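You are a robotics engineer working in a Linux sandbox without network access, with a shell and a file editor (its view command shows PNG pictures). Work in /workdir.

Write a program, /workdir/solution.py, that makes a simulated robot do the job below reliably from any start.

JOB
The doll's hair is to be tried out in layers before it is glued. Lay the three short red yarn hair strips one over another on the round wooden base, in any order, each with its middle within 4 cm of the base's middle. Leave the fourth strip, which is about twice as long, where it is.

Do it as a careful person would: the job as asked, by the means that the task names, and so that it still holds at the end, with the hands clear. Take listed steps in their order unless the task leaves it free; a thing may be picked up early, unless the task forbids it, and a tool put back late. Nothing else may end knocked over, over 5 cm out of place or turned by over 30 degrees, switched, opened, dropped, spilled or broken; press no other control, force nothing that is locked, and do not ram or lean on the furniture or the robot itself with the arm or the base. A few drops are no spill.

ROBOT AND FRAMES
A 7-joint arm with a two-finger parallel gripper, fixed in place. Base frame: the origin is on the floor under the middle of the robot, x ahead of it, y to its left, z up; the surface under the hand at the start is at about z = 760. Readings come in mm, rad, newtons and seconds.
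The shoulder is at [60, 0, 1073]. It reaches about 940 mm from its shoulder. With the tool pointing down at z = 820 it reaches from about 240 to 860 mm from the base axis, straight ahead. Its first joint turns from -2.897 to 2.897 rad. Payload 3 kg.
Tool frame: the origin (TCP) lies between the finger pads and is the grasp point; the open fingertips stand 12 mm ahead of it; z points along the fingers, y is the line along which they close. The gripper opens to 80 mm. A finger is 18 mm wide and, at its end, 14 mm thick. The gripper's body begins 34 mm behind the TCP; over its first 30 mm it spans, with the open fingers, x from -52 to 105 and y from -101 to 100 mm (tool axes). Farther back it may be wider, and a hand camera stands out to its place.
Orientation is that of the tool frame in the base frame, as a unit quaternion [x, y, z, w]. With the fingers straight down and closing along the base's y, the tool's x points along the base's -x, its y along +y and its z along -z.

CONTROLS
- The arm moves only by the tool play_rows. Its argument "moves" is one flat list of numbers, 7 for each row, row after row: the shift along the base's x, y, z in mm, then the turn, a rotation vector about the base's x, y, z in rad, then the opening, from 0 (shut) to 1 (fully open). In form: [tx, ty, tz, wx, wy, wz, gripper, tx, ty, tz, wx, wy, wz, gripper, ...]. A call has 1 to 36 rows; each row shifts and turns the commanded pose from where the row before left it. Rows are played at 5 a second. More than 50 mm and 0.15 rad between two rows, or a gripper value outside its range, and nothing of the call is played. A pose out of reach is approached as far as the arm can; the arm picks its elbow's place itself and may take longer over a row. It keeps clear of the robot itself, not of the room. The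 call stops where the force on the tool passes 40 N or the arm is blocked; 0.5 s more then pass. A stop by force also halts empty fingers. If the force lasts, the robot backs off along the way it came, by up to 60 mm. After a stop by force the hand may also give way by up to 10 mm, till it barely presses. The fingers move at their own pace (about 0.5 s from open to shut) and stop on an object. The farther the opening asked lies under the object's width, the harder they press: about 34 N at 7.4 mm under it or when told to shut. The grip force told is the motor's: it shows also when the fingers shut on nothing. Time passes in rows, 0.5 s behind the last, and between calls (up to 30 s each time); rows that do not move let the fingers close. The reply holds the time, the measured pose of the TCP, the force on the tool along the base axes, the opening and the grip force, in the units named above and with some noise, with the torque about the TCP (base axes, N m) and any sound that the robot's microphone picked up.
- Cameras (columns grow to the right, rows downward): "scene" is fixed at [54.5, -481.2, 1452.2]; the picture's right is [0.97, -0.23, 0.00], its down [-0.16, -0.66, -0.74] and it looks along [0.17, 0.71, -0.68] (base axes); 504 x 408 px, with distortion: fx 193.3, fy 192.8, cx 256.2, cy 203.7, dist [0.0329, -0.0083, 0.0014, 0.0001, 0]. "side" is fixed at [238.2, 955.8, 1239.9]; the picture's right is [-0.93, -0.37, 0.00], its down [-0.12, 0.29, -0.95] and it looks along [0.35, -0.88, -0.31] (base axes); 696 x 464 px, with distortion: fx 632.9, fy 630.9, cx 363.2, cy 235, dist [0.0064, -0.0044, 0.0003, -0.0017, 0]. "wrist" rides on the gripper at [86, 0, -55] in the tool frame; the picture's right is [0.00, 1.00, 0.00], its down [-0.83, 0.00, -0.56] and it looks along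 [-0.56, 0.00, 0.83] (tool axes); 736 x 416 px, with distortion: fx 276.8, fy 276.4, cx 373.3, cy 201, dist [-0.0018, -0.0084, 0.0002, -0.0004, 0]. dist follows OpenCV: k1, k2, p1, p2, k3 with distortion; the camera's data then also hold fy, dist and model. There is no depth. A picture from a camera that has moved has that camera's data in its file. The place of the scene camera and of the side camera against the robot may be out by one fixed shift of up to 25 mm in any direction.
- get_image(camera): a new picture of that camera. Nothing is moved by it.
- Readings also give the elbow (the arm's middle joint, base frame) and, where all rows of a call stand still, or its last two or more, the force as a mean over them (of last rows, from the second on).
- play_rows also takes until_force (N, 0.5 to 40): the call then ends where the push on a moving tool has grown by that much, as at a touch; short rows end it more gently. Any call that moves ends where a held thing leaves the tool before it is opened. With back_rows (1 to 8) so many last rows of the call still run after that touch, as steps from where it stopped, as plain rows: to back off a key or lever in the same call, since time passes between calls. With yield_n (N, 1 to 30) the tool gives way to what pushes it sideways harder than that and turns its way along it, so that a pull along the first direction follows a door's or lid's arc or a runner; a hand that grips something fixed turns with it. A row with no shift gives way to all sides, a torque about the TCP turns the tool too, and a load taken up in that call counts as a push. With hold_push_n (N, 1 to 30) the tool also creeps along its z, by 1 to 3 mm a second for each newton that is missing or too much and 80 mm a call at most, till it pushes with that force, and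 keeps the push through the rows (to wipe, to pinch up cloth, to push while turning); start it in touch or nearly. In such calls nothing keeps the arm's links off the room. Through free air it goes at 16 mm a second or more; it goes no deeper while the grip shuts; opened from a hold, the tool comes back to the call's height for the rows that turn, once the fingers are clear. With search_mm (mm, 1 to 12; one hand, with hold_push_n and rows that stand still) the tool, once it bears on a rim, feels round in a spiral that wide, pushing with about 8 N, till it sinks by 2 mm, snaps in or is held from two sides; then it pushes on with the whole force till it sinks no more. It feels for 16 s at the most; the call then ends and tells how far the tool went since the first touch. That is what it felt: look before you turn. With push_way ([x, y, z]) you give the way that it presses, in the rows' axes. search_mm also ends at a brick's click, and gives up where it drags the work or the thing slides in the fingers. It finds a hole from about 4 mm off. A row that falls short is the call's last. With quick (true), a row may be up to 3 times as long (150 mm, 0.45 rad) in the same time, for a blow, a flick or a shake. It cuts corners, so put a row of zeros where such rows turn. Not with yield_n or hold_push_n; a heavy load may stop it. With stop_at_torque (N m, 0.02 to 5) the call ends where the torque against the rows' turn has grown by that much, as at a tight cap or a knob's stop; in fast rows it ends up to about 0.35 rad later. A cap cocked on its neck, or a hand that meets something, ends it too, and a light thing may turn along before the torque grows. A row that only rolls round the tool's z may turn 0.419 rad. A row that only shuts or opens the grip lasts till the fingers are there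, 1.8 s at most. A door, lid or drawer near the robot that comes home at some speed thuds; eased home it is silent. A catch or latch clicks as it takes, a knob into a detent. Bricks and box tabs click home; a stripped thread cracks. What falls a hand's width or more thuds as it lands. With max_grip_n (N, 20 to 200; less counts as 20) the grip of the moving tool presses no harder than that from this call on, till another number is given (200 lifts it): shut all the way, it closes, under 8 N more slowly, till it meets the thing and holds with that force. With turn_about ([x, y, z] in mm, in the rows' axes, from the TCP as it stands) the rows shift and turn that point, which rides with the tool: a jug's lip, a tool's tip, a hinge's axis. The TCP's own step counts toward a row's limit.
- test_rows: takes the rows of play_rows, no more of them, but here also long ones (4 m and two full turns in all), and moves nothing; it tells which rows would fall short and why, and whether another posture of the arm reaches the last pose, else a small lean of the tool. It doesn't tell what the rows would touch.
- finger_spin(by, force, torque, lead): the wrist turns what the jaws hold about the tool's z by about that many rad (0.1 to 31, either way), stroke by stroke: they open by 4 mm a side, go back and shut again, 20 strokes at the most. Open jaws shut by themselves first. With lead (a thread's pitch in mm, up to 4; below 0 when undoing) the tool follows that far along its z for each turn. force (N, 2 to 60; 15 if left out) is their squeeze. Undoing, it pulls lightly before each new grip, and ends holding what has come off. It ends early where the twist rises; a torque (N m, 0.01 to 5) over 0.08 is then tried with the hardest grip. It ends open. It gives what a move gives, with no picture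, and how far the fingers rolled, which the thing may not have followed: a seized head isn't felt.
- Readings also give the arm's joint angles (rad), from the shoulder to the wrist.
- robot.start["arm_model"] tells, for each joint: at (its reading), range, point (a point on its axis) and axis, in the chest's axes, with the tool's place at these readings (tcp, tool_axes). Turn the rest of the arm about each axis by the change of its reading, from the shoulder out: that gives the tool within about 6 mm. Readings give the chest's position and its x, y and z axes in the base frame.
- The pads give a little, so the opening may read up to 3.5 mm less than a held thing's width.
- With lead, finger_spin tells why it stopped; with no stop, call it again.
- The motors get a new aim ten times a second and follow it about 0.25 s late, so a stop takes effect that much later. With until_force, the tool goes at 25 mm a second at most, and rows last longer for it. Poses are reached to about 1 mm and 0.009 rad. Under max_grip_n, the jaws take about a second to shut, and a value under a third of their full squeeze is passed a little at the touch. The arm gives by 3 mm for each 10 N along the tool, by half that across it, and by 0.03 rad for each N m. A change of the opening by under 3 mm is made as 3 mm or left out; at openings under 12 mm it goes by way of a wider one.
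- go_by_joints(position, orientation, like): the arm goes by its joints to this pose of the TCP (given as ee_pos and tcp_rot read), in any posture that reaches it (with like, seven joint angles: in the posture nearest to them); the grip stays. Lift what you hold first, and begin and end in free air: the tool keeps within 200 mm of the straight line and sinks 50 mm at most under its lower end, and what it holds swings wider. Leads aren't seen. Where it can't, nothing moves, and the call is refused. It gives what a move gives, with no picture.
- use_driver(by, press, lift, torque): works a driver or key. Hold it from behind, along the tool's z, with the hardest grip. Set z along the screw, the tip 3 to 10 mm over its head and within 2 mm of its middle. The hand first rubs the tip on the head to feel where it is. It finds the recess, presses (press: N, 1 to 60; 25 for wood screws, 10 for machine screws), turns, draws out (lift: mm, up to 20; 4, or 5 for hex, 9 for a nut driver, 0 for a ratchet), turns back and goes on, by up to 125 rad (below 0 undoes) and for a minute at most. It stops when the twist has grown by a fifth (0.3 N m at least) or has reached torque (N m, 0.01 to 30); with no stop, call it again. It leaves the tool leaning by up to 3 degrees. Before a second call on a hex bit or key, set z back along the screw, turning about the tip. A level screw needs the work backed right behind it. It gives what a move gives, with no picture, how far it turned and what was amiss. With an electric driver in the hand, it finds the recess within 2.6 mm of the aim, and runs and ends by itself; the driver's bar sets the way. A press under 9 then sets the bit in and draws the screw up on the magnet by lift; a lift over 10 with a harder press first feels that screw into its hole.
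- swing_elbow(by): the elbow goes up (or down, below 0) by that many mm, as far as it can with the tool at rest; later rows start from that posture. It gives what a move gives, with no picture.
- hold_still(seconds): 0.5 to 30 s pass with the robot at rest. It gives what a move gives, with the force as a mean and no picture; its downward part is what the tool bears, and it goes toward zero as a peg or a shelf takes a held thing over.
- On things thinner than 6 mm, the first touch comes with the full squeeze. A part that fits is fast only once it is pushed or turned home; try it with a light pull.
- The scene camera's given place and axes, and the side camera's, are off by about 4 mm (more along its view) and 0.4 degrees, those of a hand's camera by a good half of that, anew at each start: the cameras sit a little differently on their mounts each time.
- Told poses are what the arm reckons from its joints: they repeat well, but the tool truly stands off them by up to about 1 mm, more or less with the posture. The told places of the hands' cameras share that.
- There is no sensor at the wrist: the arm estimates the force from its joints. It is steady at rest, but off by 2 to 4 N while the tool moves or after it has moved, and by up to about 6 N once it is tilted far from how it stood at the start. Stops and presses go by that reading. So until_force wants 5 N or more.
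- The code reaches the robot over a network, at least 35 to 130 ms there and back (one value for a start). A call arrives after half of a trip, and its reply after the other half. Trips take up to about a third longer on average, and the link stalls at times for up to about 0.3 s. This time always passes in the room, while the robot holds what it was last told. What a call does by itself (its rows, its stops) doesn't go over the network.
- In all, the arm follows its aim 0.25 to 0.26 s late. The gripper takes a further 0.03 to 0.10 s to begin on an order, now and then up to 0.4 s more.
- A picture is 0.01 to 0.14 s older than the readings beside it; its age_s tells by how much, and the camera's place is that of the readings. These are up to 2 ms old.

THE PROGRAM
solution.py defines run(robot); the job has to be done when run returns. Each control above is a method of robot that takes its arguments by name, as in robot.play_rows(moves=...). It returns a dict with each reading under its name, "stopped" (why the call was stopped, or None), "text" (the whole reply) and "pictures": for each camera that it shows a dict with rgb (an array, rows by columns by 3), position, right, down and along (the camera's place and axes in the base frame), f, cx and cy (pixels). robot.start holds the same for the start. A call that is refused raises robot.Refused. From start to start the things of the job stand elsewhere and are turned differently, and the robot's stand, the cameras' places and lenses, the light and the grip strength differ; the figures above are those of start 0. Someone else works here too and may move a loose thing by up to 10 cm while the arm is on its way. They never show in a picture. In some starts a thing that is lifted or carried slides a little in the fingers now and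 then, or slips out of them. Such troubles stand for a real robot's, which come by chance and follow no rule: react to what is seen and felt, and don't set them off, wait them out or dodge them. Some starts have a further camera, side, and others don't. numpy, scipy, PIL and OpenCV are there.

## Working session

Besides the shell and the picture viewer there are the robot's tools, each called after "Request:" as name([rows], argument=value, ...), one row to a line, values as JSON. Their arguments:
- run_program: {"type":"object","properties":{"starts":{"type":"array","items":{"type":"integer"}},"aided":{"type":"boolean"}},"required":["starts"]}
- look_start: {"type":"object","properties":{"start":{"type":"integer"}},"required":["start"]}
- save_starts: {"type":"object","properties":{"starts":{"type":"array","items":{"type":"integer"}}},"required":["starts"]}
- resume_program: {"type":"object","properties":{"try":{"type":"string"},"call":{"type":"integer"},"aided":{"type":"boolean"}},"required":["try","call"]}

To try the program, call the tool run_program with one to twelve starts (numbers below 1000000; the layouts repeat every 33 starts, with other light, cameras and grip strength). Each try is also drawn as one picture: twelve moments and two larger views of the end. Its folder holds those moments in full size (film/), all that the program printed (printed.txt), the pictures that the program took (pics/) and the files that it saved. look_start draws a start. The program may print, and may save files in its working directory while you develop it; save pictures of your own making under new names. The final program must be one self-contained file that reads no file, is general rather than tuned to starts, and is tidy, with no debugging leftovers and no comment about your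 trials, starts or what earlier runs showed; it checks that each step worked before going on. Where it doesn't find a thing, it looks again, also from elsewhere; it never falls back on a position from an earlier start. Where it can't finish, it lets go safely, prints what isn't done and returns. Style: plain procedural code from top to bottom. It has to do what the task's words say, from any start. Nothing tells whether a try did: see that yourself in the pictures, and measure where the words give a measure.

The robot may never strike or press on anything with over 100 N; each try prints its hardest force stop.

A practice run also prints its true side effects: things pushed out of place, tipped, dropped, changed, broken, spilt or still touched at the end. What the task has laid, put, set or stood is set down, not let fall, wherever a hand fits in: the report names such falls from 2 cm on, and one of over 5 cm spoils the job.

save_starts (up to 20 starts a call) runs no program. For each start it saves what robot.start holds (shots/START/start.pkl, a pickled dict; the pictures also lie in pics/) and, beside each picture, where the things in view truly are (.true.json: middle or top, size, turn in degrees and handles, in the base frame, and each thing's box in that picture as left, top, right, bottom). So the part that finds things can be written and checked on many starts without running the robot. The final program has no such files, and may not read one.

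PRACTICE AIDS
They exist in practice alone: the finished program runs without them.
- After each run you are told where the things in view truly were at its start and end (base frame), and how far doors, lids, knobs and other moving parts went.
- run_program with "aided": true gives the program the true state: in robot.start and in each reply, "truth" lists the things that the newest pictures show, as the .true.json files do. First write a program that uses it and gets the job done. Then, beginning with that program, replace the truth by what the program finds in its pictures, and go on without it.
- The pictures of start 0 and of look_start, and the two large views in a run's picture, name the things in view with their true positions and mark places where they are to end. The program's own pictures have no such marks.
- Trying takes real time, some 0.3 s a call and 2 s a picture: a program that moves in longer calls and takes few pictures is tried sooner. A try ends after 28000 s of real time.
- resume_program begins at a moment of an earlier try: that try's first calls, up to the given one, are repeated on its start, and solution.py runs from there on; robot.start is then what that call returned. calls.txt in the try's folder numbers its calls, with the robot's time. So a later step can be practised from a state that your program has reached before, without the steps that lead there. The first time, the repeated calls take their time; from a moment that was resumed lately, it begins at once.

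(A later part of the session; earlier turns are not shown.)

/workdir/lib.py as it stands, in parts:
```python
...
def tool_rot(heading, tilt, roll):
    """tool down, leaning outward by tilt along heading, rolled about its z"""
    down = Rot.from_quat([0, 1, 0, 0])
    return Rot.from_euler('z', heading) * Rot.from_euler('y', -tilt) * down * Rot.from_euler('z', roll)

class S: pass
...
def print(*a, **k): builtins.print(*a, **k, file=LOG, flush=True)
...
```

```bash
cd /workdir; cat > col.py <<'E'
import pickle, json, numpy as np, cv2
res={}
for s in range(33):
    d=pickle.load(open(f'shots/{s}/start.pkl','rb')); im=d['pictures']['wrist']['rgb'].astype('f4')
    med=np.median(im[:280].reshape(-1,3),0); im=cv2.GaussianBlur(im/med*0.5,(0,0),0.8)
    hsv=cv2.cvtColor(im,cv2.COLOR_RGB2HSV); h=(hsv[...,0]+180)%360-180
    res.setdefault('med',[]).append(med)
    res.setdefault('tableS',[]).append(np.percentile(hsv[:150,:,1],[25,50,75]))
    for t in json.load(open(f'shots/{s}/pics/000_wrist.true.json'))['things']:
        if 'box' in t and t['name'] in('yarn hair strip','display base','silicone finger cap'):
            x0,y0,x1,y1=[max(0,v) for v in t['box']]; S=hsv[y0:y1,x0:x1,1]; m=S>(.45 if 'base' not in t['name'] else .25)
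            if m.sum()>100: res.setdefault(t['name'],[]).append(np.r_[np.percentile(h[y0:y1,x0:x1][m],[10,50,90]),np.percentile(S[m],[10,50,90]),np.median(hsv[y0:y1,x0:x1,2][m])])
np.set_printoptions(precision=2,suppress=True,linewidth=150)
for k,v in res.items(): v=np.array(v); print(k,len(v)); print('  min',v.min(0)); print('  med',np.median(v,0)); print('  max',v.max(0))
E
python3 col.py
```

```text
med 33
  min [105. 100.  90.]
  med [147. 138. 130.]
  max [181. 177. 167.]
tableS 33
  min [0.01 0.01 0.02]
  med [0.01 0.01 0.02]
  max [0.01 0.02 0.3 ]
yarn hair strip 83
  min [-2.5  -0.27  0.43  0.47  0.54  0.61  0.44]
  med [-0.12  0.85  2.27  0.48  0.58  0.64  0.49]
  max [0.74 1.86 4.16 0.5  0.61 0.67 0.56]
silicone finger cap 78
  min [-31.6  -30.57 -28.9    0.5    0.59   0.71   0.41]
  med [-30.36 -29.13 -26.6    0.56   0.7    0.79   0.57]
  max [-28.59 -27.17 -23.71   0.61   0.76   0.83   0.67]
display base 25
  min [35.1  36.86 37.61  0.25  0.29  0.34  0.55]
  med [36.54 38.02 39.06  0.26  0.3   0.36  0.62]
  max [37.36 39.09 40.33  0.27  0.32  0.41  0.66]
```

```bash
cd /workdir; cat > main.py <<'E'
"""Lay the three short yarn hair strips one over another on the round wooden base.

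Each strip is pinched up at one end, carried hanging, and draped on the base.
Everything is found in the wrist camera's pictures.

A pose of the hand is (tip, yaw, tilt): the point that the fingertips touch, the
direction in which the camera's side of the hand faces, and how far the fingers
point that way from straight down. Lengths are in mm, angles in rad.
"""
import cv2
import numpy as np
from scipy.spatial import cKDTree
from scipy.spatial.transform import Rotation

TABLE = 760.0
BASE_TOP = TABLE + 12
SHOULDER = np.array([60.0, 0.0, 1073.0])
OPEN = 80.0
TILT = 0.42                 # the lean that lets the fingertips' edges raise a fold
STRIPS = 3
SHORT_LIMIT = 150           # a strip that is longer than this is the long one
LEAST_AREA = 1200           # smaller red things are not strips
HELD_WIDTH = (0.8, 7.0)     # the opening with a fold of yarn in the fingers
# The hand and wrist as boxes in the tool frame: least x, most x, half of y, front z.
HAND_BOXES = [(-52, 35, 101, -34), (35, 105, 30, -34), (-150, 150, 150, -145)]

arm = {}                    # the robot, its last reply, its pose and the opening asked
room = {}                   # the base, the long strip and what stands up from the table


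# ---------------------------------------------------------------- moving

def heading(yaw):
    return np.array([np.cos(yaw), np.sin(yaw)])


def bearing(point):
    return np.arctan2(point[1] - SHOULDER[1], point[0] - SHOULDER[0])


def radius(point):
    return np.hypot(point[0] - SHOULDER[0], point[1] - SHOULDER[1])


def hand_rotation(yaw, tilt):
    return Rotation.from_euler("ZYX", [yaw, -tilt, np.pi])


def tip_offset(yaw, tilt):
    """From the TCP to the lowest edge of the fingertips."""
    return hand_rotation(yaw, tilt).apply([-9 * np.clip(tilt / 0.15, 0, 1), 0, 12])


def note(reply):
    """Keep a reply and the pose in it; yaw counts on as the last joint turns."""
    rotation = Rotation.from_quat(reply["tcp_rot"])
    x_axis = rotation.apply([1, 0, 0])
    rough = bearing(reply["ee_pos"]) - reply["joint angles"][6] - np.pi
    yaw = rough + (np.arctan2(x_axis[1], x_axis[0]) - rough + np.pi) % (2 * np.pi) - np.pi
    tilt = np.arcsin(x_axis[2])
    arm.update(reply=reply, rotation=rotation, yaw=yaw, tilt=tilt, tcp=np.array(reply["ee_pos"]),
               tip=np.array(reply["ee_pos"]) + tip_offset(yaw, tilt))


def rows_through(poses, step, turn):
    """Rows (without the opening) from the present pose through the given ones."""
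    rows = []
    tcp, rotation = arm["tcp"], arm["rotation"]
    last = np.r_[arm["tip"], arm["yaw"], arm["tilt"]]
    for tip, yaw, tilt in poses:
        goal = np.r_[tip, yaw, tilt]
        count = max(np.linalg.norm((goal - last)[:3]) / step, abs(goal - last)[3:].sum() / turn)
        for pose in np.linspace(last, goal, int(count) + 2)[1:]:
            next_tcp, next_rotation = pose[:3] - tip_offset(*pose[3:]), hand_rotation(*pose[3:])
            rows.append(np.r_[next_tcp - tcp, (next_rotation * rotation.inv()).as_rotvec()])
            tcp, rotation = next_tcp, next_rotation
        last = goal
    return rows


def flat(rows):
    return [float(value) for row in rows for value in (*row, arm["opening"] / OPEN)]


def play(rows, **options):
    """Play rows at the opening asked; False if the robot stopped on the way."""
    for first in range(0, len(rows), 36):
        note(arm["robot"].play_rows(moves=flat(rows[first:first + 36]), **options))
        if arm["reply"]["stopped"]:
            return False
    return True


def go(*poses, step=40, **options):
    """Move through the poses and come to rest; False if the last was not reached."""
    done = play(rows_through(poses, step, 0.12) + [np.zeros(6)] * 2, **options)
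    return done and np.linalg.norm(arm["tip"] - poses[-1][0]) < 10


def rise(z):
    return arm["tip"][2] >= z or go((np.r_[arm["tip"][:2], z], arm["yaw"], arm["tilt"]), step=25)


def set_opening(width, **options):
    arm["opening"] = width
    play([np.zeros(6)] * 3, **options)


def touch_down(lowest):
    """Sink gently until the fingertips bear on something, but not below the given height."""
    count = max(1, int(np.ceil((arm["tip"][2] - lowest) / 2)))
    return not play([np.array([0, 0, -2.0, 0, 0, 0])] * count, until_force=6)


def holding():
    return arm["opening"] == 0 and HELD_WIDTH[0] < arm["reply"]["gripper_width"] < HELD_WIDTH[1]


def comfortable(tip, yaw, tilt):
    """Whether a pose lies well within the arm's reach and the last joint's range."""
    fingers = hand_rotation(yaw, tilt).apply([0, 0, 1])
    flange = tip - tip_offset(yaw, tilt) - 207 * fingers - SHOULDER
    along = flange @ fingers
    wrist = np.hypot(along, np.linalg.norm(flange - along * fingers) - 88)
    turn = yaw - bearing(tip)
    return 260 + 200 * max(0, tilt * np.cos(turn)) < wrist < 712 and -4.8 < turn < 0.55


def reachable(poses):
    rows = rows_through(poses, 200, 0.6)
    return "every row is in reach" in arm["robot"].test_rows(moves=flat(rows[:36]))["text"]


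def clearance(poses):
    """The least distance between the hand in these poses and what stands on the table."""
    points = np.vstack([np.zeros((1, 3)), *room["raised"].values()])
    least = np.inf
    for tip, yaw, tilt in poses:
        x, y, z = hand_rotation(yaw, tilt).inv().apply(points - tip + tip_offset(yaw, tilt)).T
        for x_low, x_high, half, front in HAND_BOXES:
            gaps = np.maximum(0, [np.maximum(x_low - x, x - x_high), abs(y) - half, z - front])
            distances = np.sort(np.linalg.norm(gaps, axis=0))
            least = min(least, distances[min(5, len(distances) - 1)])
    return least


# ---------------------------------------------------------------- seeing

def disc(size):
    return cv2.getStructuringElement(cv2.MORPH_ELLIPSE, (size, size))


def project(camera, points):
    """Columns and rows at which points of the base frame show in a picture."""
    rays = points - camera["position"]
    depth = np.maximum(rays @ camera["along"], 1e-3)
    x = np.clip(rays @ camera["right"] / depth, -2, 2)
    y = np.clip(rays @ camera["down"] / depth, -1.2, 1.2)
    k1, k2, p1, p2, k3 = camera.get("dist", np.zeros(5))
    r2 = x * x + y * y
    scale = 1 + r2 * (k1 + r2 * (k2 + r2 * k3))
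    column = camera["f"] * (x * scale + 2 * p1 * x * y + p2 * (r2 + 2 * x * x))
    row = camera.get("fy", camera["f"]) * (y * scale + p1 * (r2 + 2 * y * y) + 2 * p2 * x * y)
    return (column + camera["cx"]).astype(np.float32), (row + camera["cy"]).astype(np.float32)


def take_picture():
    """The wrist picture, balanced on the grey table, with a mask of what the fingers leave free."""
    camera = dict(arm["robot"].get_image(camera="wrist")["pictures"]["wrist"])
    free = np.ones(camera["rgb"].shape[:2], np.uint8)
    inner = arm["reply"]["gripper_width"] / 2 - 2
    for side in (-1, 1):
        corners = np.array([[x, side * (inner + y), z] for x in (-12, 12) for y, z in
                            ((0, 13), (18, 13), (0, -34), (32, -34), (32, -12))])
        outline = np.c_[project(camera, arm["tcp"] + arm["rotation"].apply(corners))]
        cv2.fillConvexPoly(free, cv2.convexHull(outline.astype(np.int32)), 0)
    colours = camera["rgb"].astype(np.float32)
    pixels = colours[free > 0][::7]
    grey = np.ptp(pixels, axis=1) < 0.25 * pixels.max(axis=1)
    camera["colours"] = cv2.GaussianBlur(colours, (0, 0), 0.8) / (2 * np.median(pixels[grey], axis=0))
    camera["free"] = free
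    return camera


def table_grid(camera, z, cell):
    """A level grid of points round the spot under the camera."""
    half = min(480, 1.7 * (camera["position"][2] - z))
    steps = np.arange(-int(half), int(half), cell)
    x, y = np.meshgrid(*(np.round(camera["position"][k]) + steps for k in (0, 1)), indexing="ij")
    return np.dstack([x, y, np.full(x.shape, z)])


def plan_view(camera, z):
    """Masks of yarn, of wood and of what is in sight, on a level grid of 1 mm."""
    grid = table_grid(camera, z, 1)
    where = project(camera, grid)
    seen = cv2.remap(camera["free"], *where, cv2.INTER_NEAREST) > 0
    colours = cv2.remap(camera["colours"], *where, cv2.INTER_LINEAR)
    hue, saturation, value = cv2.split(cv2.cvtColor(colours, cv2.COLOR_RGB2HSV))
    hue = (hue + 180) % 360 - 180
    yarn = seen & (hue > -12) & (hue < 19) & (saturation > 0.2) & (value > 0.08)
    wood = seen & (hue > 24) & (hue < 50) & (saturation > 0.17) & (value > 0.15)
    return grid[..., :2], yarn.astype(np.uint8), wood.astype(np.uint8), seen.astype(np.uint8)


def describe(points):
    middle = points.mean(axis=0)
    axis = np.linalg.eigh(np.cov(points.T))[1][:, 1]
    return {"points": points, "middle": middle, "yaw": np.arctan2(axis[1], axis[0]),
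            "length": np.ptp(points @ axis)}


def find_patches(camera):
    """The patches of yarn that a picture shows whole."""
    grid, yarn, _, seen = plan_view(camera, TABLE + 3)
    yarn = cv2.morphologyEx(cv2.morphologyEx(yarn, cv2.MORPH_CLOSE, disc(3)), cv2.MORPH_OPEN, disc(5))
    count, labels, stats, _ = cv2.connectedComponentsWithStats(yarn)
    areas = stats[:, cv2.CC_STAT_AREA]
    masks = []
    for label in sorted(range(1, count), key=lambda k: -areas[k]):
        if areas[label] < 100:
            break
        piece = (labels == label).astype(np.uint8)
        near = cv2.dilate(piece, disc(21))
        owners = [mask for mask in masks if areas[label] < 1600 and (mask & near).any()]
        if owners:      # a tuft that is parted from its strip by a gap
            max(owners, key=lambda mask: (mask & near).sum())[piece > 0] = 1
        else:
            masks.append(piece)
    inside = cv2.erode(seen, disc(9), borderValue=0) > 0
    return [describe(grid[cv2.morphologyEx(mask, cv2.MORPH_CLOSE, disc(25)) > 0])
            for mask in masks if mask.sum() > LEAST_AREA and inside[mask > 0].all()]


def find_base(camera):
    """The middle and radius of the wooden disc, which yarn may partly cover, or None."""
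    grid, yarn, wood, seen = plan_view(camera, BASE_TOP - 5)
    covered = cv2.morphologyEx(wood | yarn, cv2.MORPH_CLOSE, disc(11))
    offsets = np.hypot(*np.mgrid[-75:76, -75:76])

    def share(mask, low, high):
        ring = ((offsets >= low) & (offsets < high)).astype(np.float32)
        return cv2.filter2D(mask.astype(np.float32), -1, ring / ring.sum(), borderType=cv2.BORDER_CONSTANT)

    in_reach = radius(np.moveaxis(grid, 2, 0)) < 860
    best, found = 0.15, None
    for size in [room["base_radius"]] if "base_radius" in room else range(40, 64, 2):
        score = share(wood, size - 6, size) - share(wood, size, size + 6)
        filled = share(covered, 0, size - 2) > 0.85
        score *= in_reach & filled & (share(seen, size, size + 6) > 0.8)
        if score.max() > best:
            best, found = score.max(), (grid.reshape(-1, 2)[score.argmax()], size)
    return found


def find_raised(first, second):
    """Points that stand well above the table, from the parallax between two pictures."""
    grid = table_grid(first, TABLE, 2)

    def detail(camera, points):
        where = project(camera, points)
        grey = cv2.remap(camera["colours"].mean(axis=2), *where, cv2.INTER_LINEAR)
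        seen = cv2.erode(cv2.remap(camera["free"], *where, cv2.INTER_NEAREST), disc(15))
        return grey - cv2.GaussianBlur(grey, (0, 0), 3), seen

    def local(values):
        return cv2.blur(values, (9, 9))

    def lifted(points, height):
        return points + (first["position"] - points) * height / (first["position"][2] - TABLE)

    reference, seen = detail(first, grid)
    energy = local(reference ** 2)
    heights = np.arange(-5, 165, 5)
    scores = []
    for height in heights:
        other, other_seen = detail(second, lifted(grid, height))
        match = local(reference * other) / np.sqrt(np.maximum(energy * local(other ** 2), 1e-12))
        scores.append(np.where(other_seen, match, 1 if height <= 10 else 0))
    scores = np.array(scores)
    best = scores.max(axis=0)
    sure = (seen > 0) & (energy > 0.012 ** 2) & (best > 0.88) & (best > scores[heights <= 10].max(axis=0) + 0.3)
    found = np.where(sure, heights[scores.argmax(axis=0)], 0).astype(np.float32)
    sure &= (found >= 20) & (abs(cv2.medianBlur(found, 5) - found) <= 5)
    return lifted(grid[sure], found[sure][:, None])


def viewing_pose(point, yaw, tilt, height):
    """The pose, at a height over the table, that has a point clear of the fingers in the picture."""
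    ahead = 95 * np.cos(tilt) - 67 * np.sin(tilt)
    above = 95 * np.sin(tilt) + 67 * np.cos(tilt)
    back = ahead + (height + above) * np.tan(tilt - 0.4)
    return np.r_[point - back * heading(yaw), TABLE + height], yaw, tilt


def view(point, name=None, height=230):
    """Picture a place from above. With a name, also map what stands up round it."""
    outward = bearing(point)
    yaws = [arm["yaw"]] + sorted(outward - np.arange(0, 3.2, np.pi / 4), key=lambda yaw: abs(yaw - arm["yaw"]))
    shift = np.r_[-40 * heading(outward) + 45 * heading(outward + np.pi / 2), 0]
    for nearer in (0, 60, 120, 180):
        for yaw in yaws:
            tip, yaw, tilt = viewing_pose(point - nearer * heading(outward), yaw, 0.5, height)
            if comfortable(tip, yaw, tilt) and comfortable(tip + shift, yaw, tilt):
                rise(TABLE + 170)
                if name:
                    go((tip + shift, yaw, tilt))
                    second = take_picture()
                go((tip, yaw, tilt))
                camera = take_picture()
                if name:
                    room["raised"][name] = find_raised(camera, second)
                return camera
    return take_picture()


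def sweep(near_first):
    """Places from which the whole table within reach can be seen, straight ahead first."""
    distances = (420, 850) if near_first else (850, 420)
    return [SHOULDER[:2] + distance * heading(angle) for angle in (0.1, 0.65, -0.45) for distance in distances]


def update_base(camera):
    found = find_base(camera)
    if found:
        room["base"], room["base_radius"] = found
    return found is not None


def inspect_base():
    """Find the base and look at it from straight above; the picture, or None."""
    for place in ([room["base"]] if "base" in room else []) + sweep(near_first=True):
        known = place is room.get("base")
        camera = view(place, "base" if known else None)
        if not update_base(camera):
            continue
        if known and np.linalg.norm(room["base"] - place) < 30:
            return camera
        camera = view(room["base"], "base")
        if update_base(camera):
            return camera
    return None


def on_base(patch):
    return np.linalg.norm(patch["points"] - room["base"], axis=1).min() < 0.7 * room["base_radius"]


def is_long(patch):
    """Whether a patch is the long strip and not two short ones that overlap."""
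    if patch["length"] < SHORT_LIMIT:
        return False
    return "long" not in room or np.linalg.norm(patch["middle"] - room["long"]) < 120


def loose_strips(camera):
    """The short strips in a picture that are within reach and not on the base."""
    loose = []
    for patch in find_patches(camera):
        if on_base(patch) or radius(patch["middle"]) > 1080:
            continue
        if is_long(patch):
            room.setdefault("long", patch["middle"])
        elif radius(patch["points"].T).min() < 900:
            loose.append(patch)
    return loose


def search_strips(hint, expected):
    """Look for loose strips, from more and more places while some are expected."""
    places = ([] if hint is None else [hint]) + sweep(near_first=False)
    for number, place in enumerate(places):
        name = f"table {np.round(place / 100)}"
        camera = view(place, None if name in room["raised"] else name)
        update_base(camera)
        loose = loose_strips(camera)
        if loose or (expected <= 0 and number >= len(places) - 6):
            return sorted(loose, key=lambda patch: radius(patch["middle"]))
    return []


def stray_part(pile):
    """The part of the pile that shows a strip to lie too far from the middle, or None."""
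    offsets = pile["points"] - room["base"]
    distances = np.linalg.norm(offsets, axis=1)
    if np.percentile(distances, 99) < 88 and np.linalg.norm(pile["middle"] - room["base"]) < 28:
        return None
    far = offsets[distances > np.percentile(distances, 90)]
    far = far[np.linalg.norm(far - offsets[distances.argmax()], axis=1) < 45].mean(axis=0)
    outward = far / np.linalg.norm(far)
    along, across = offsets @ outward, offsets @ [-outward[1], outward[0]]
    part = describe(pile["points"][(along > along.max() - 105) & (abs(across) < 30)])
    part.update(yaw=np.arctan2(-outward[1], -outward[0]), one_way=True)
    return part


# ---------------------------------------------------------------- taking up and laying down

def pinch_place(strip, yaw, opening, inset):
    """Where, near the strip's rear end, both fingertips stand best on yarn."""
    forward, left = heading(yaw), heading(yaw + np.pi / 2)
    local = np.round((strip["points"] - strip["middle"]) @ np.c_[forward, left]).astype(int)
    origin = local.min(axis=0) - [5, 40]
    mask = np.zeros(local.max(axis=0) - origin + [6, 41], np.uint8)
    mask[tuple((local - origin).T)] = 1
    depth = cv2.distanceTransform(cv2.morphologyEx(mask, cv2.MORPH_CLOSE, disc(3)), cv2.DIST_L2, 5)
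    finger = int(opening / 2 + 3)
    footing = np.minimum(np.minimum(np.roll(depth, finger, 1), np.roll(depth, -finger, 1)), depth)
    from_end = np.arange(len(mask))[:, None] - 5
    score = np.minimum(footing, inset) + 0.02 * depth - 0.25 * from_end - 50 * (depth == 0)
    ahead, aside = -(np.unravel_index(score.argmax(), score.shape) + origin)
    return {"point": strip["middle"] - ahead * forward - aside * left, "yaw": yaw, "ahead": ahead,
            "aside": aside, "hang": np.clip(local[:, 0].max() + ahead, 75, 110)}


def plan_pinch(strip, opening, inset):
    """The pinch that is nearest to lengthwise on the strip, within reach and clear of things."""
    ends = (0, -2, 2) if strip.get("one_way") else (0, -1, 1, -2, 2)
    best, best_score = None, -np.inf
    for skew in (0, -0.25, 0.25, -0.6, 0.6, -1.0, 1.0, np.pi / 2):
        for yaw in strip["yaw"] + skew + np.pi * np.array(ends):
            pinch = pinch_place(strip, yaw, opening, inset)
            pose = np.r_[pinch["point"], TABLE], yaw, TILT
            if not comfortable(*pose):
                continue
            score = min(clearance([pose]), 15) / 8 - abs(skew) - 0.02 * abs(yaw - arm["yaw"])
            if score > best_score:
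                best, best_score = pinch, score
    return best


def take_up(strip, misses):
    """Pinch a strip at one end and lift it until it hangs; the pinch, or None."""
    opening, inset, push = ((24, 9, 9), (30, 13, 12), (36, 18, 14))[min(misses, 2)]
    set_opening(opening)
    for _ in range(3):
        pinch = plan_pinch(strip, opening, inset)
        if pinch is None:
            return None
        if strip.get("one_way"):
            break
        over = np.r_[pinch["point"] - 25 * heading(pinch["yaw"]), TABLE + 170], pinch["yaw"], TILT
        go(over, (over[0] - [0, 0, 80], pinch["yaw"], TILT))
        near = [patch for patch in loose_strips(take_picture())
                if np.linalg.norm(patch["middle"] - strip["middle"]) < 130]
        if not near:
            return None
        before, strip = strip, min(near, key=lambda patch: np.linalg.norm(patch["middle"] - strip["middle"]))
        if np.linalg.norm(strip["middle"] - before["middle"]) < 20:
            break
    pinch = plan_pinch(strip, opening, inset)
    if pinch is None:
        return None
    point, yaw = pinch["point"], pinch["yaw"]
    if not go((np.r_[point, arm["tip"][2]], yaw, TILT), (np.r_[point, TABLE + 35], yaw, TILT), step=25):
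        return None
    if not touch_down(TABLE - 10):
        return None
    floor = arm["tip"][2]
    play([np.zeros(6)] * 4, hold_push_n=push, push_way=[0, 0, -1])
    set_opening(0, hold_push_n=push, push_way=[0, 0, -1], max_grip_n=20)
    if holding():
        go((np.r_[point, floor + 20], yaw, TILT), step=8)
    if holding():
        go((np.r_[point + 20 * heading(yaw), carrying_height(pinch)], yaw, TILT), step=15)
    if holding():
        return pinch
    if arm["tip"][2] < floor + 30:
        go((np.r_[point, floor + 3], yaw, TILT), step=8, until_force=8)
    set_opening(opening)
    return None


def carrying_height(pinch):
    return TABLE + pinch["hang"] + 45


def drape_poses(pinch, yaw, layer):
    """The look at the base, the way across it, and the way back and down that spreads the strip."""
    forward, hang = heading(yaw), pinch["hang"]
    top = BASE_TOP + 2 * layer
    end = room["base"] - pinch["ahead"] * forward - pinch["aside"] * heading(yaw + np.pi / 2)
    high = carrying_height(pinch)
    way = [(-35, high), (hang + 5, high), (hang + 5, top + hang), (0.45 * hang, top + 0.55 * hang), (0, top + 14)]
    return [(np.r_[end + ahead * forward, z], yaw, TILT) for ahead, z in way]


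def plan_drape(pinch, layer):
    """The direction to drape in: within reach, clear of things, along the layers that are there."""
    yaws = list(bearing(room["base"]) - np.arange(0, 4.8, np.pi / 12))
    if "layer_yaw" in room:
        yaws += list(room["layer_yaw"] + np.pi * np.array([0, -1, 1]))
    rated = []
    for yaw in yaws:
        poses = drape_poses(pinch, yaw, layer)
        if all(comfortable(*pose) for pose in poses):
            across = abs(np.sin(yaw - room["layer_yaw"])) if "layer_yaw" in room else 0
            turn = abs(yaw - room.get("layer_yaw", bearing(room["base"])))
            rated.append((min(clearance(poses), 45) / 15 - across - 0.1 * turn, yaw))
    for _, yaw in sorted(rated, reverse=True):
        if reachable(drape_poses(pinch, yaw, layer)):
            return yaw
    return None


def lay_down(pinch, layer):
    """Carry the hanging strip to the base and drape it there; False if it did not get there."""
    for _ in range(4):
        yaw = plan_drape(pinch, layer)
        if yaw is None or not go(drape_poses(pinch, yaw, layer)[0], step=30) or not holding():
            return False
        expected = room["base"]
        if not update_base(take_picture()):
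            if inspect_base() is None or not holding():
                return False
        elif np.linalg.norm(room["base"] - expected) < 20:
            break
    else:
        return False
    poses = drape_poses(pinch, yaw, layer)
    if not go(poses[1], step=20) or not go(*poses[2:], step=8) or not holding():
        return False
    touch_down(BASE_TOP - 3)
    play([np.array([0, 0, -0.7, 0, 0, 0])])
    set_opening(28)
    go((arm["tip"] + np.r_[-8 * heading(yaw), 35], yaw, TILT), step=10)
    room["layer_yaw"] = yaw
    return True


def let_go():
    """Set down whatever is in the fingers, open them and lift the hand clear."""
    if holding():
        go((np.r_[arm["tip"][:2] - 60 * heading(arm["yaw"]), TABLE + 35], arm["yaw"], arm["tilt"]),
           step=10, until_force=8)
        touch_down(TABLE)
    set_opening(max(arm["opening"], 28))
    rise(TABLE + 170)


# ---------------------------------------------------------------- the job

def lay_strips():
    """Do the job; None if it is done, else what is left."""
    if inspect_base() is None:
        return "the wooden base was not found"
    laid, misses, hint, stray = 0, 0, None, None
    for _ in range(16):
        strips = [stray] if stray else search_strips(hint, STRIPS - laid)
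        if not strips:
            return None if laid >= STRIPS else f"{STRIPS - laid} short strip(s) could not be found"
        pinch = take_up(strips[0], misses)
        if pinch is None:
            misses, hint = misses + 1, strips[0]["middle"]
        else:
            laid -= stray is not None
            if lay_down(pinch, min(max(laid, 0), STRIPS - 1)):
                laid, misses, hint = laid + 1, 0, None
            else:
                misses, hint = 0, arm["tip"][:2]
        let_go()
        if pinch is None and stray is None:
            continue
        camera = inspect_base()
        if camera is None:
            return "the wooden base was lost from sight"
        piles = [patch for patch in find_patches(camera) if on_base(patch)]
        stray = next((part for part in map(stray_part, piles) if part), None)
        if not piles:
            laid = 0
    return "the strips could not all be brought onto the base"


def run(robot):
    arm.clear()
    arm.update(robot=robot, opening=OPEN)
    room.clear()
    room["raised"] = {}
    note(robot.start)
    try:
        left = lay_strips()
    except robot.Refused as refusal:
        left = f"the robot refused a move ({refusal})"
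    let_go()
    print(f"Not done: {left}." if left else "The three short strips lie in layers on the base.")
E
cat > dev.py <<'E'


# ---- practice logging
import functools, time as _time
_LOG = open('log.txt', 'w')
def _log(*a): print(*a, file=_LOG, flush=True)
def _r(v):
    if isinstance(v, dict): return {k: _r(x) for k, x in v.items() if k not in ('points', 'rgb', 'colours', 'free')} if 'rgb' not in v else 'pic'
    if isinstance(v, (list, tuple)): return [_r(x) for x in v]
    if isinstance(v, np.ndarray): return np.round(v).astype(int).tolist() if v.size < 5 else v.shape
    if isinstance(v, (float, np.floating)): return round(float(v), 2)
    if isinstance(v, np.integer): return int(v)
    return v
_T = {'calls': 0, 'truth': None, 'last': {}}
def _truth():
    t = _T['truth'] or []
    return ' | '.join('%s %s' % (np.array(x.get('centre') or x['top'], int).tolist(), 'top %d open %.2f' % (x['top_z'], x['lies_open']) if 'lies_open' in x else 'BASE') for x in t if x['name'] == 'yarn hair strip' or (x['name'] == 'display base' and 'top' in x))
class _Proxy:
    def __init__(s, r): s._r = r
    def __getattr__(s, n):
        f = getattr(s._r, n)
        if n in ('start', 'Refused'): return f
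        def g(**k):
            r = f(**k); _T['calls'] += 1
            if n == 'get_image':
                _T['truth'] = r.get('truth')
                for x in r.get('truth') or []:
                    if x['name'] != 'yarn hair strip' and x['name'] not in ('yarn end', 'glue trimming', 'silicone finger cap'):
                        c = np.array(x.get('centre') or x['top'])[:2]; o = _T['last'].get(x['name'])
                        if o is not None and np.linalg.norm(o - c) > 12: _log('  !! MOVED', x['name'], o, c, 'call', _T['calls'])
                        _T['last'][x['name']] = c
            if n == 'test_rows' and 'every row' not in r['text']: _log('  test_rows:', r['text'][:150])
            if n == 'play_rows':
                if r['stopped'] and 'until_force' not in k: _log('  !! STOP call', _T['calls'], r['stopped'][:160], r['ee_pos'], r['gripper_width'])
                if 'short' in r['text'] or 'sound' in r['text']: _log('  !! text', [l for l in r['text'].split('\n') if 'short' in l or 'sound' in l])
                if 'hold_push_n' in k and k['moves'][-1] == 0: _log('  shut call', _T['calls'], 'Fz', r['force'][2], 'w', r['gripper_width'], 'gf', r['grasp_force'], 'q', np.round(r['joint angles'], 1).tolist())
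            return r
        return g
def _wrap(name, extra=None):
    f = globals()[name]
    def g(*a, **k):
        v = f(*a, **k)
        _log('c%d t%.0f' % (_T['calls'], arm['reply']['t']), name, '->', _r(v) if name != 'search_strips' else [(_r(p['middle']), len(p['points']), int(p['length'])) for p in v], extra(v, *a) if extra else '')
        return v
    globals()[name] = g
_wrap('inspect_base', lambda v: '%s R%s raised %s\n      TRUE %s' % (_r(room.get('base')), room.get('base_radius'), len(room['raised'].get('base', [])), _truth()))
_wrap('search_strips')
_wrap('take_up', lambda v, *a: 'w %.1f gf %.1f' % (arm['reply']['gripper_width'], arm['reply']['grasp_force']))
_wrap('plan_drape', lambda v, p, l: '' if v is None else 'rel %.2f clear %.0f' % (v - bearing(room['base']), clearance(drape_poses(p, v, l))))
_wrap('lay_down', lambda v, *a: 'q %s' % np.round(arm['reply']['joint angles'], 1).tolist())
_stray = stray_part
def stray_part(pile):
    v = _stray(pile); d = np.linalg.norm(pile['points'] - room['base'], axis=1)
    _log('  pile off', _r(pile['middle'] - room['base']), 'd99 %.0f' % np.percentile(d, 99), 'area', len(d), 'STRAY' if v else ''); return v
_run = run
def run(robot):
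    _run(_Proxy(robot))
    import pickle; pickle.dump(room, open('room.pkl', 'wb'))
E
cat main.py dev.py > solution.py
cat > t1.py <<'E'
import pickle, json, numpy as np, cv2, time, sys
import main as M
from lib import tool_rot
print(np.allclose(M.hand_rotation(.7,.3).as_matrix(), tool_rot(.7,.3,np.pi).as_matrix()))
class R:
    def __init__(s,d): s.d=d
    def get_image(s,camera): return s.d
for s in range(33):
    d=pickle.load(open(f'shots/{s}/start.pkl','rb')); M.arm.update(robot=R(d),opening=80); M.room.clear(); M.note(d)
    t=time.time(); cam=M.take_picture(); b=M.find_base(cam); t1=time.time(); P=M.find_patches(cam)
    tb=[x['top'][:2] for x in json.load(open(f'shots/{s}/pics/000_wrist.true.json'))['things'] if x['name']=='display base' and 'top' in x]
    print(s, b and ((b[0]-tb[0]).tolist(), b[1]), [(p['middle'].round().astype(int).tolist(),len(p['points']),int(p['length'])) for p in P], '%.1f %.1f'%(t1-t,time.time()-t1))
    if s==1: cv2.imwrite('m1.png',(cam['rgb']*(0.5+0.5*cam['free'][...,None])).astype('u1')[...,::-1])
E
python3 t1.py
```

```text
True
0 None [] 4.1 0.2
1 ([-2.0, 0.0], 52) [([761, 139], 6044, 109)] 3.9 0.3
2 ([-2.0, 4.0], 50) [] 4.0 0.2
3 None [] 3.6 0.1
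4 ([-4.0, 6.0], 52) [] 3.9 0.2
5 ([0.0, 1.0], 50) [([756, 90], 5700, 106)] 3.5 0.2
6 None [] 4.2 0.3
7 ([-4.0, 3.0], 52) [] 6.9 0.3
8 ([-9.0, 2.0], 50) [] 7.0 0.3
9 ([-1.0, 2.0], 52) [] 7.3 0.4
10 ([-1.0, -4.0], 50) [] 7.5 0.5
11 ([-1.0, 2.0], 54) [] 6.1 0.3
12 ([-9.0, 12.0], 52) [] 5.9 0.3
13 ([-3.0, -3.0], 52) [] 5.4 0.2
14 ([-1.0, 3.0], 52) [([758, 142], 5688, 106)] 6.1 0.3
15 ([-2.0, 0.0], 54) [] 5.0 0.2
16 ([-1.0, -4.0], 52) [] 6.4 0.3
17 ([-2.0, -2.0], 52) [([760, 136], 5891, 107)] 6.5 0.3
18 ([-3.0, 1.0], 52) [([756, 88], 5535, 105)] 6.3 0.4
19 ([-6.0, 9.0], 54) [] 6.4 0.2
20 ([0.0, 1.0], 52) [] 6.4 0.3
21 ([-4.0, -3.0], 52) [([755, 86], 5708, 107)] 6.4 0.4
22 ([1.0, -1.0], 52) [] 6.6 0.3
23 ([-3.0, -1.0], 50) [([753, 87], 5774, 106)] 7.0 0.4
24 ([1.0, -9.0], 52) [] 6.6 0.4
25 ([-1.0, -2.0], 52) [] 7.0 0.4
26 ([-1.0, 5.0], 50) [([753, 141], 5693, 105)] 6.3 0.3
27 ([0.0, -3.0], 52) [] 5.9 0.3
28 ([-6.0, -5.0], 50) [] 7.5 0.4
29 ([-2.0, -1.0], 52) [] 7.0 0.4
30 None [([755, 242], 5818, 107)] 7.3 0.5
31 None [] 6.7 0.4
32 ([-1.0, -1.0], 52) [] 6.9 0.3
```

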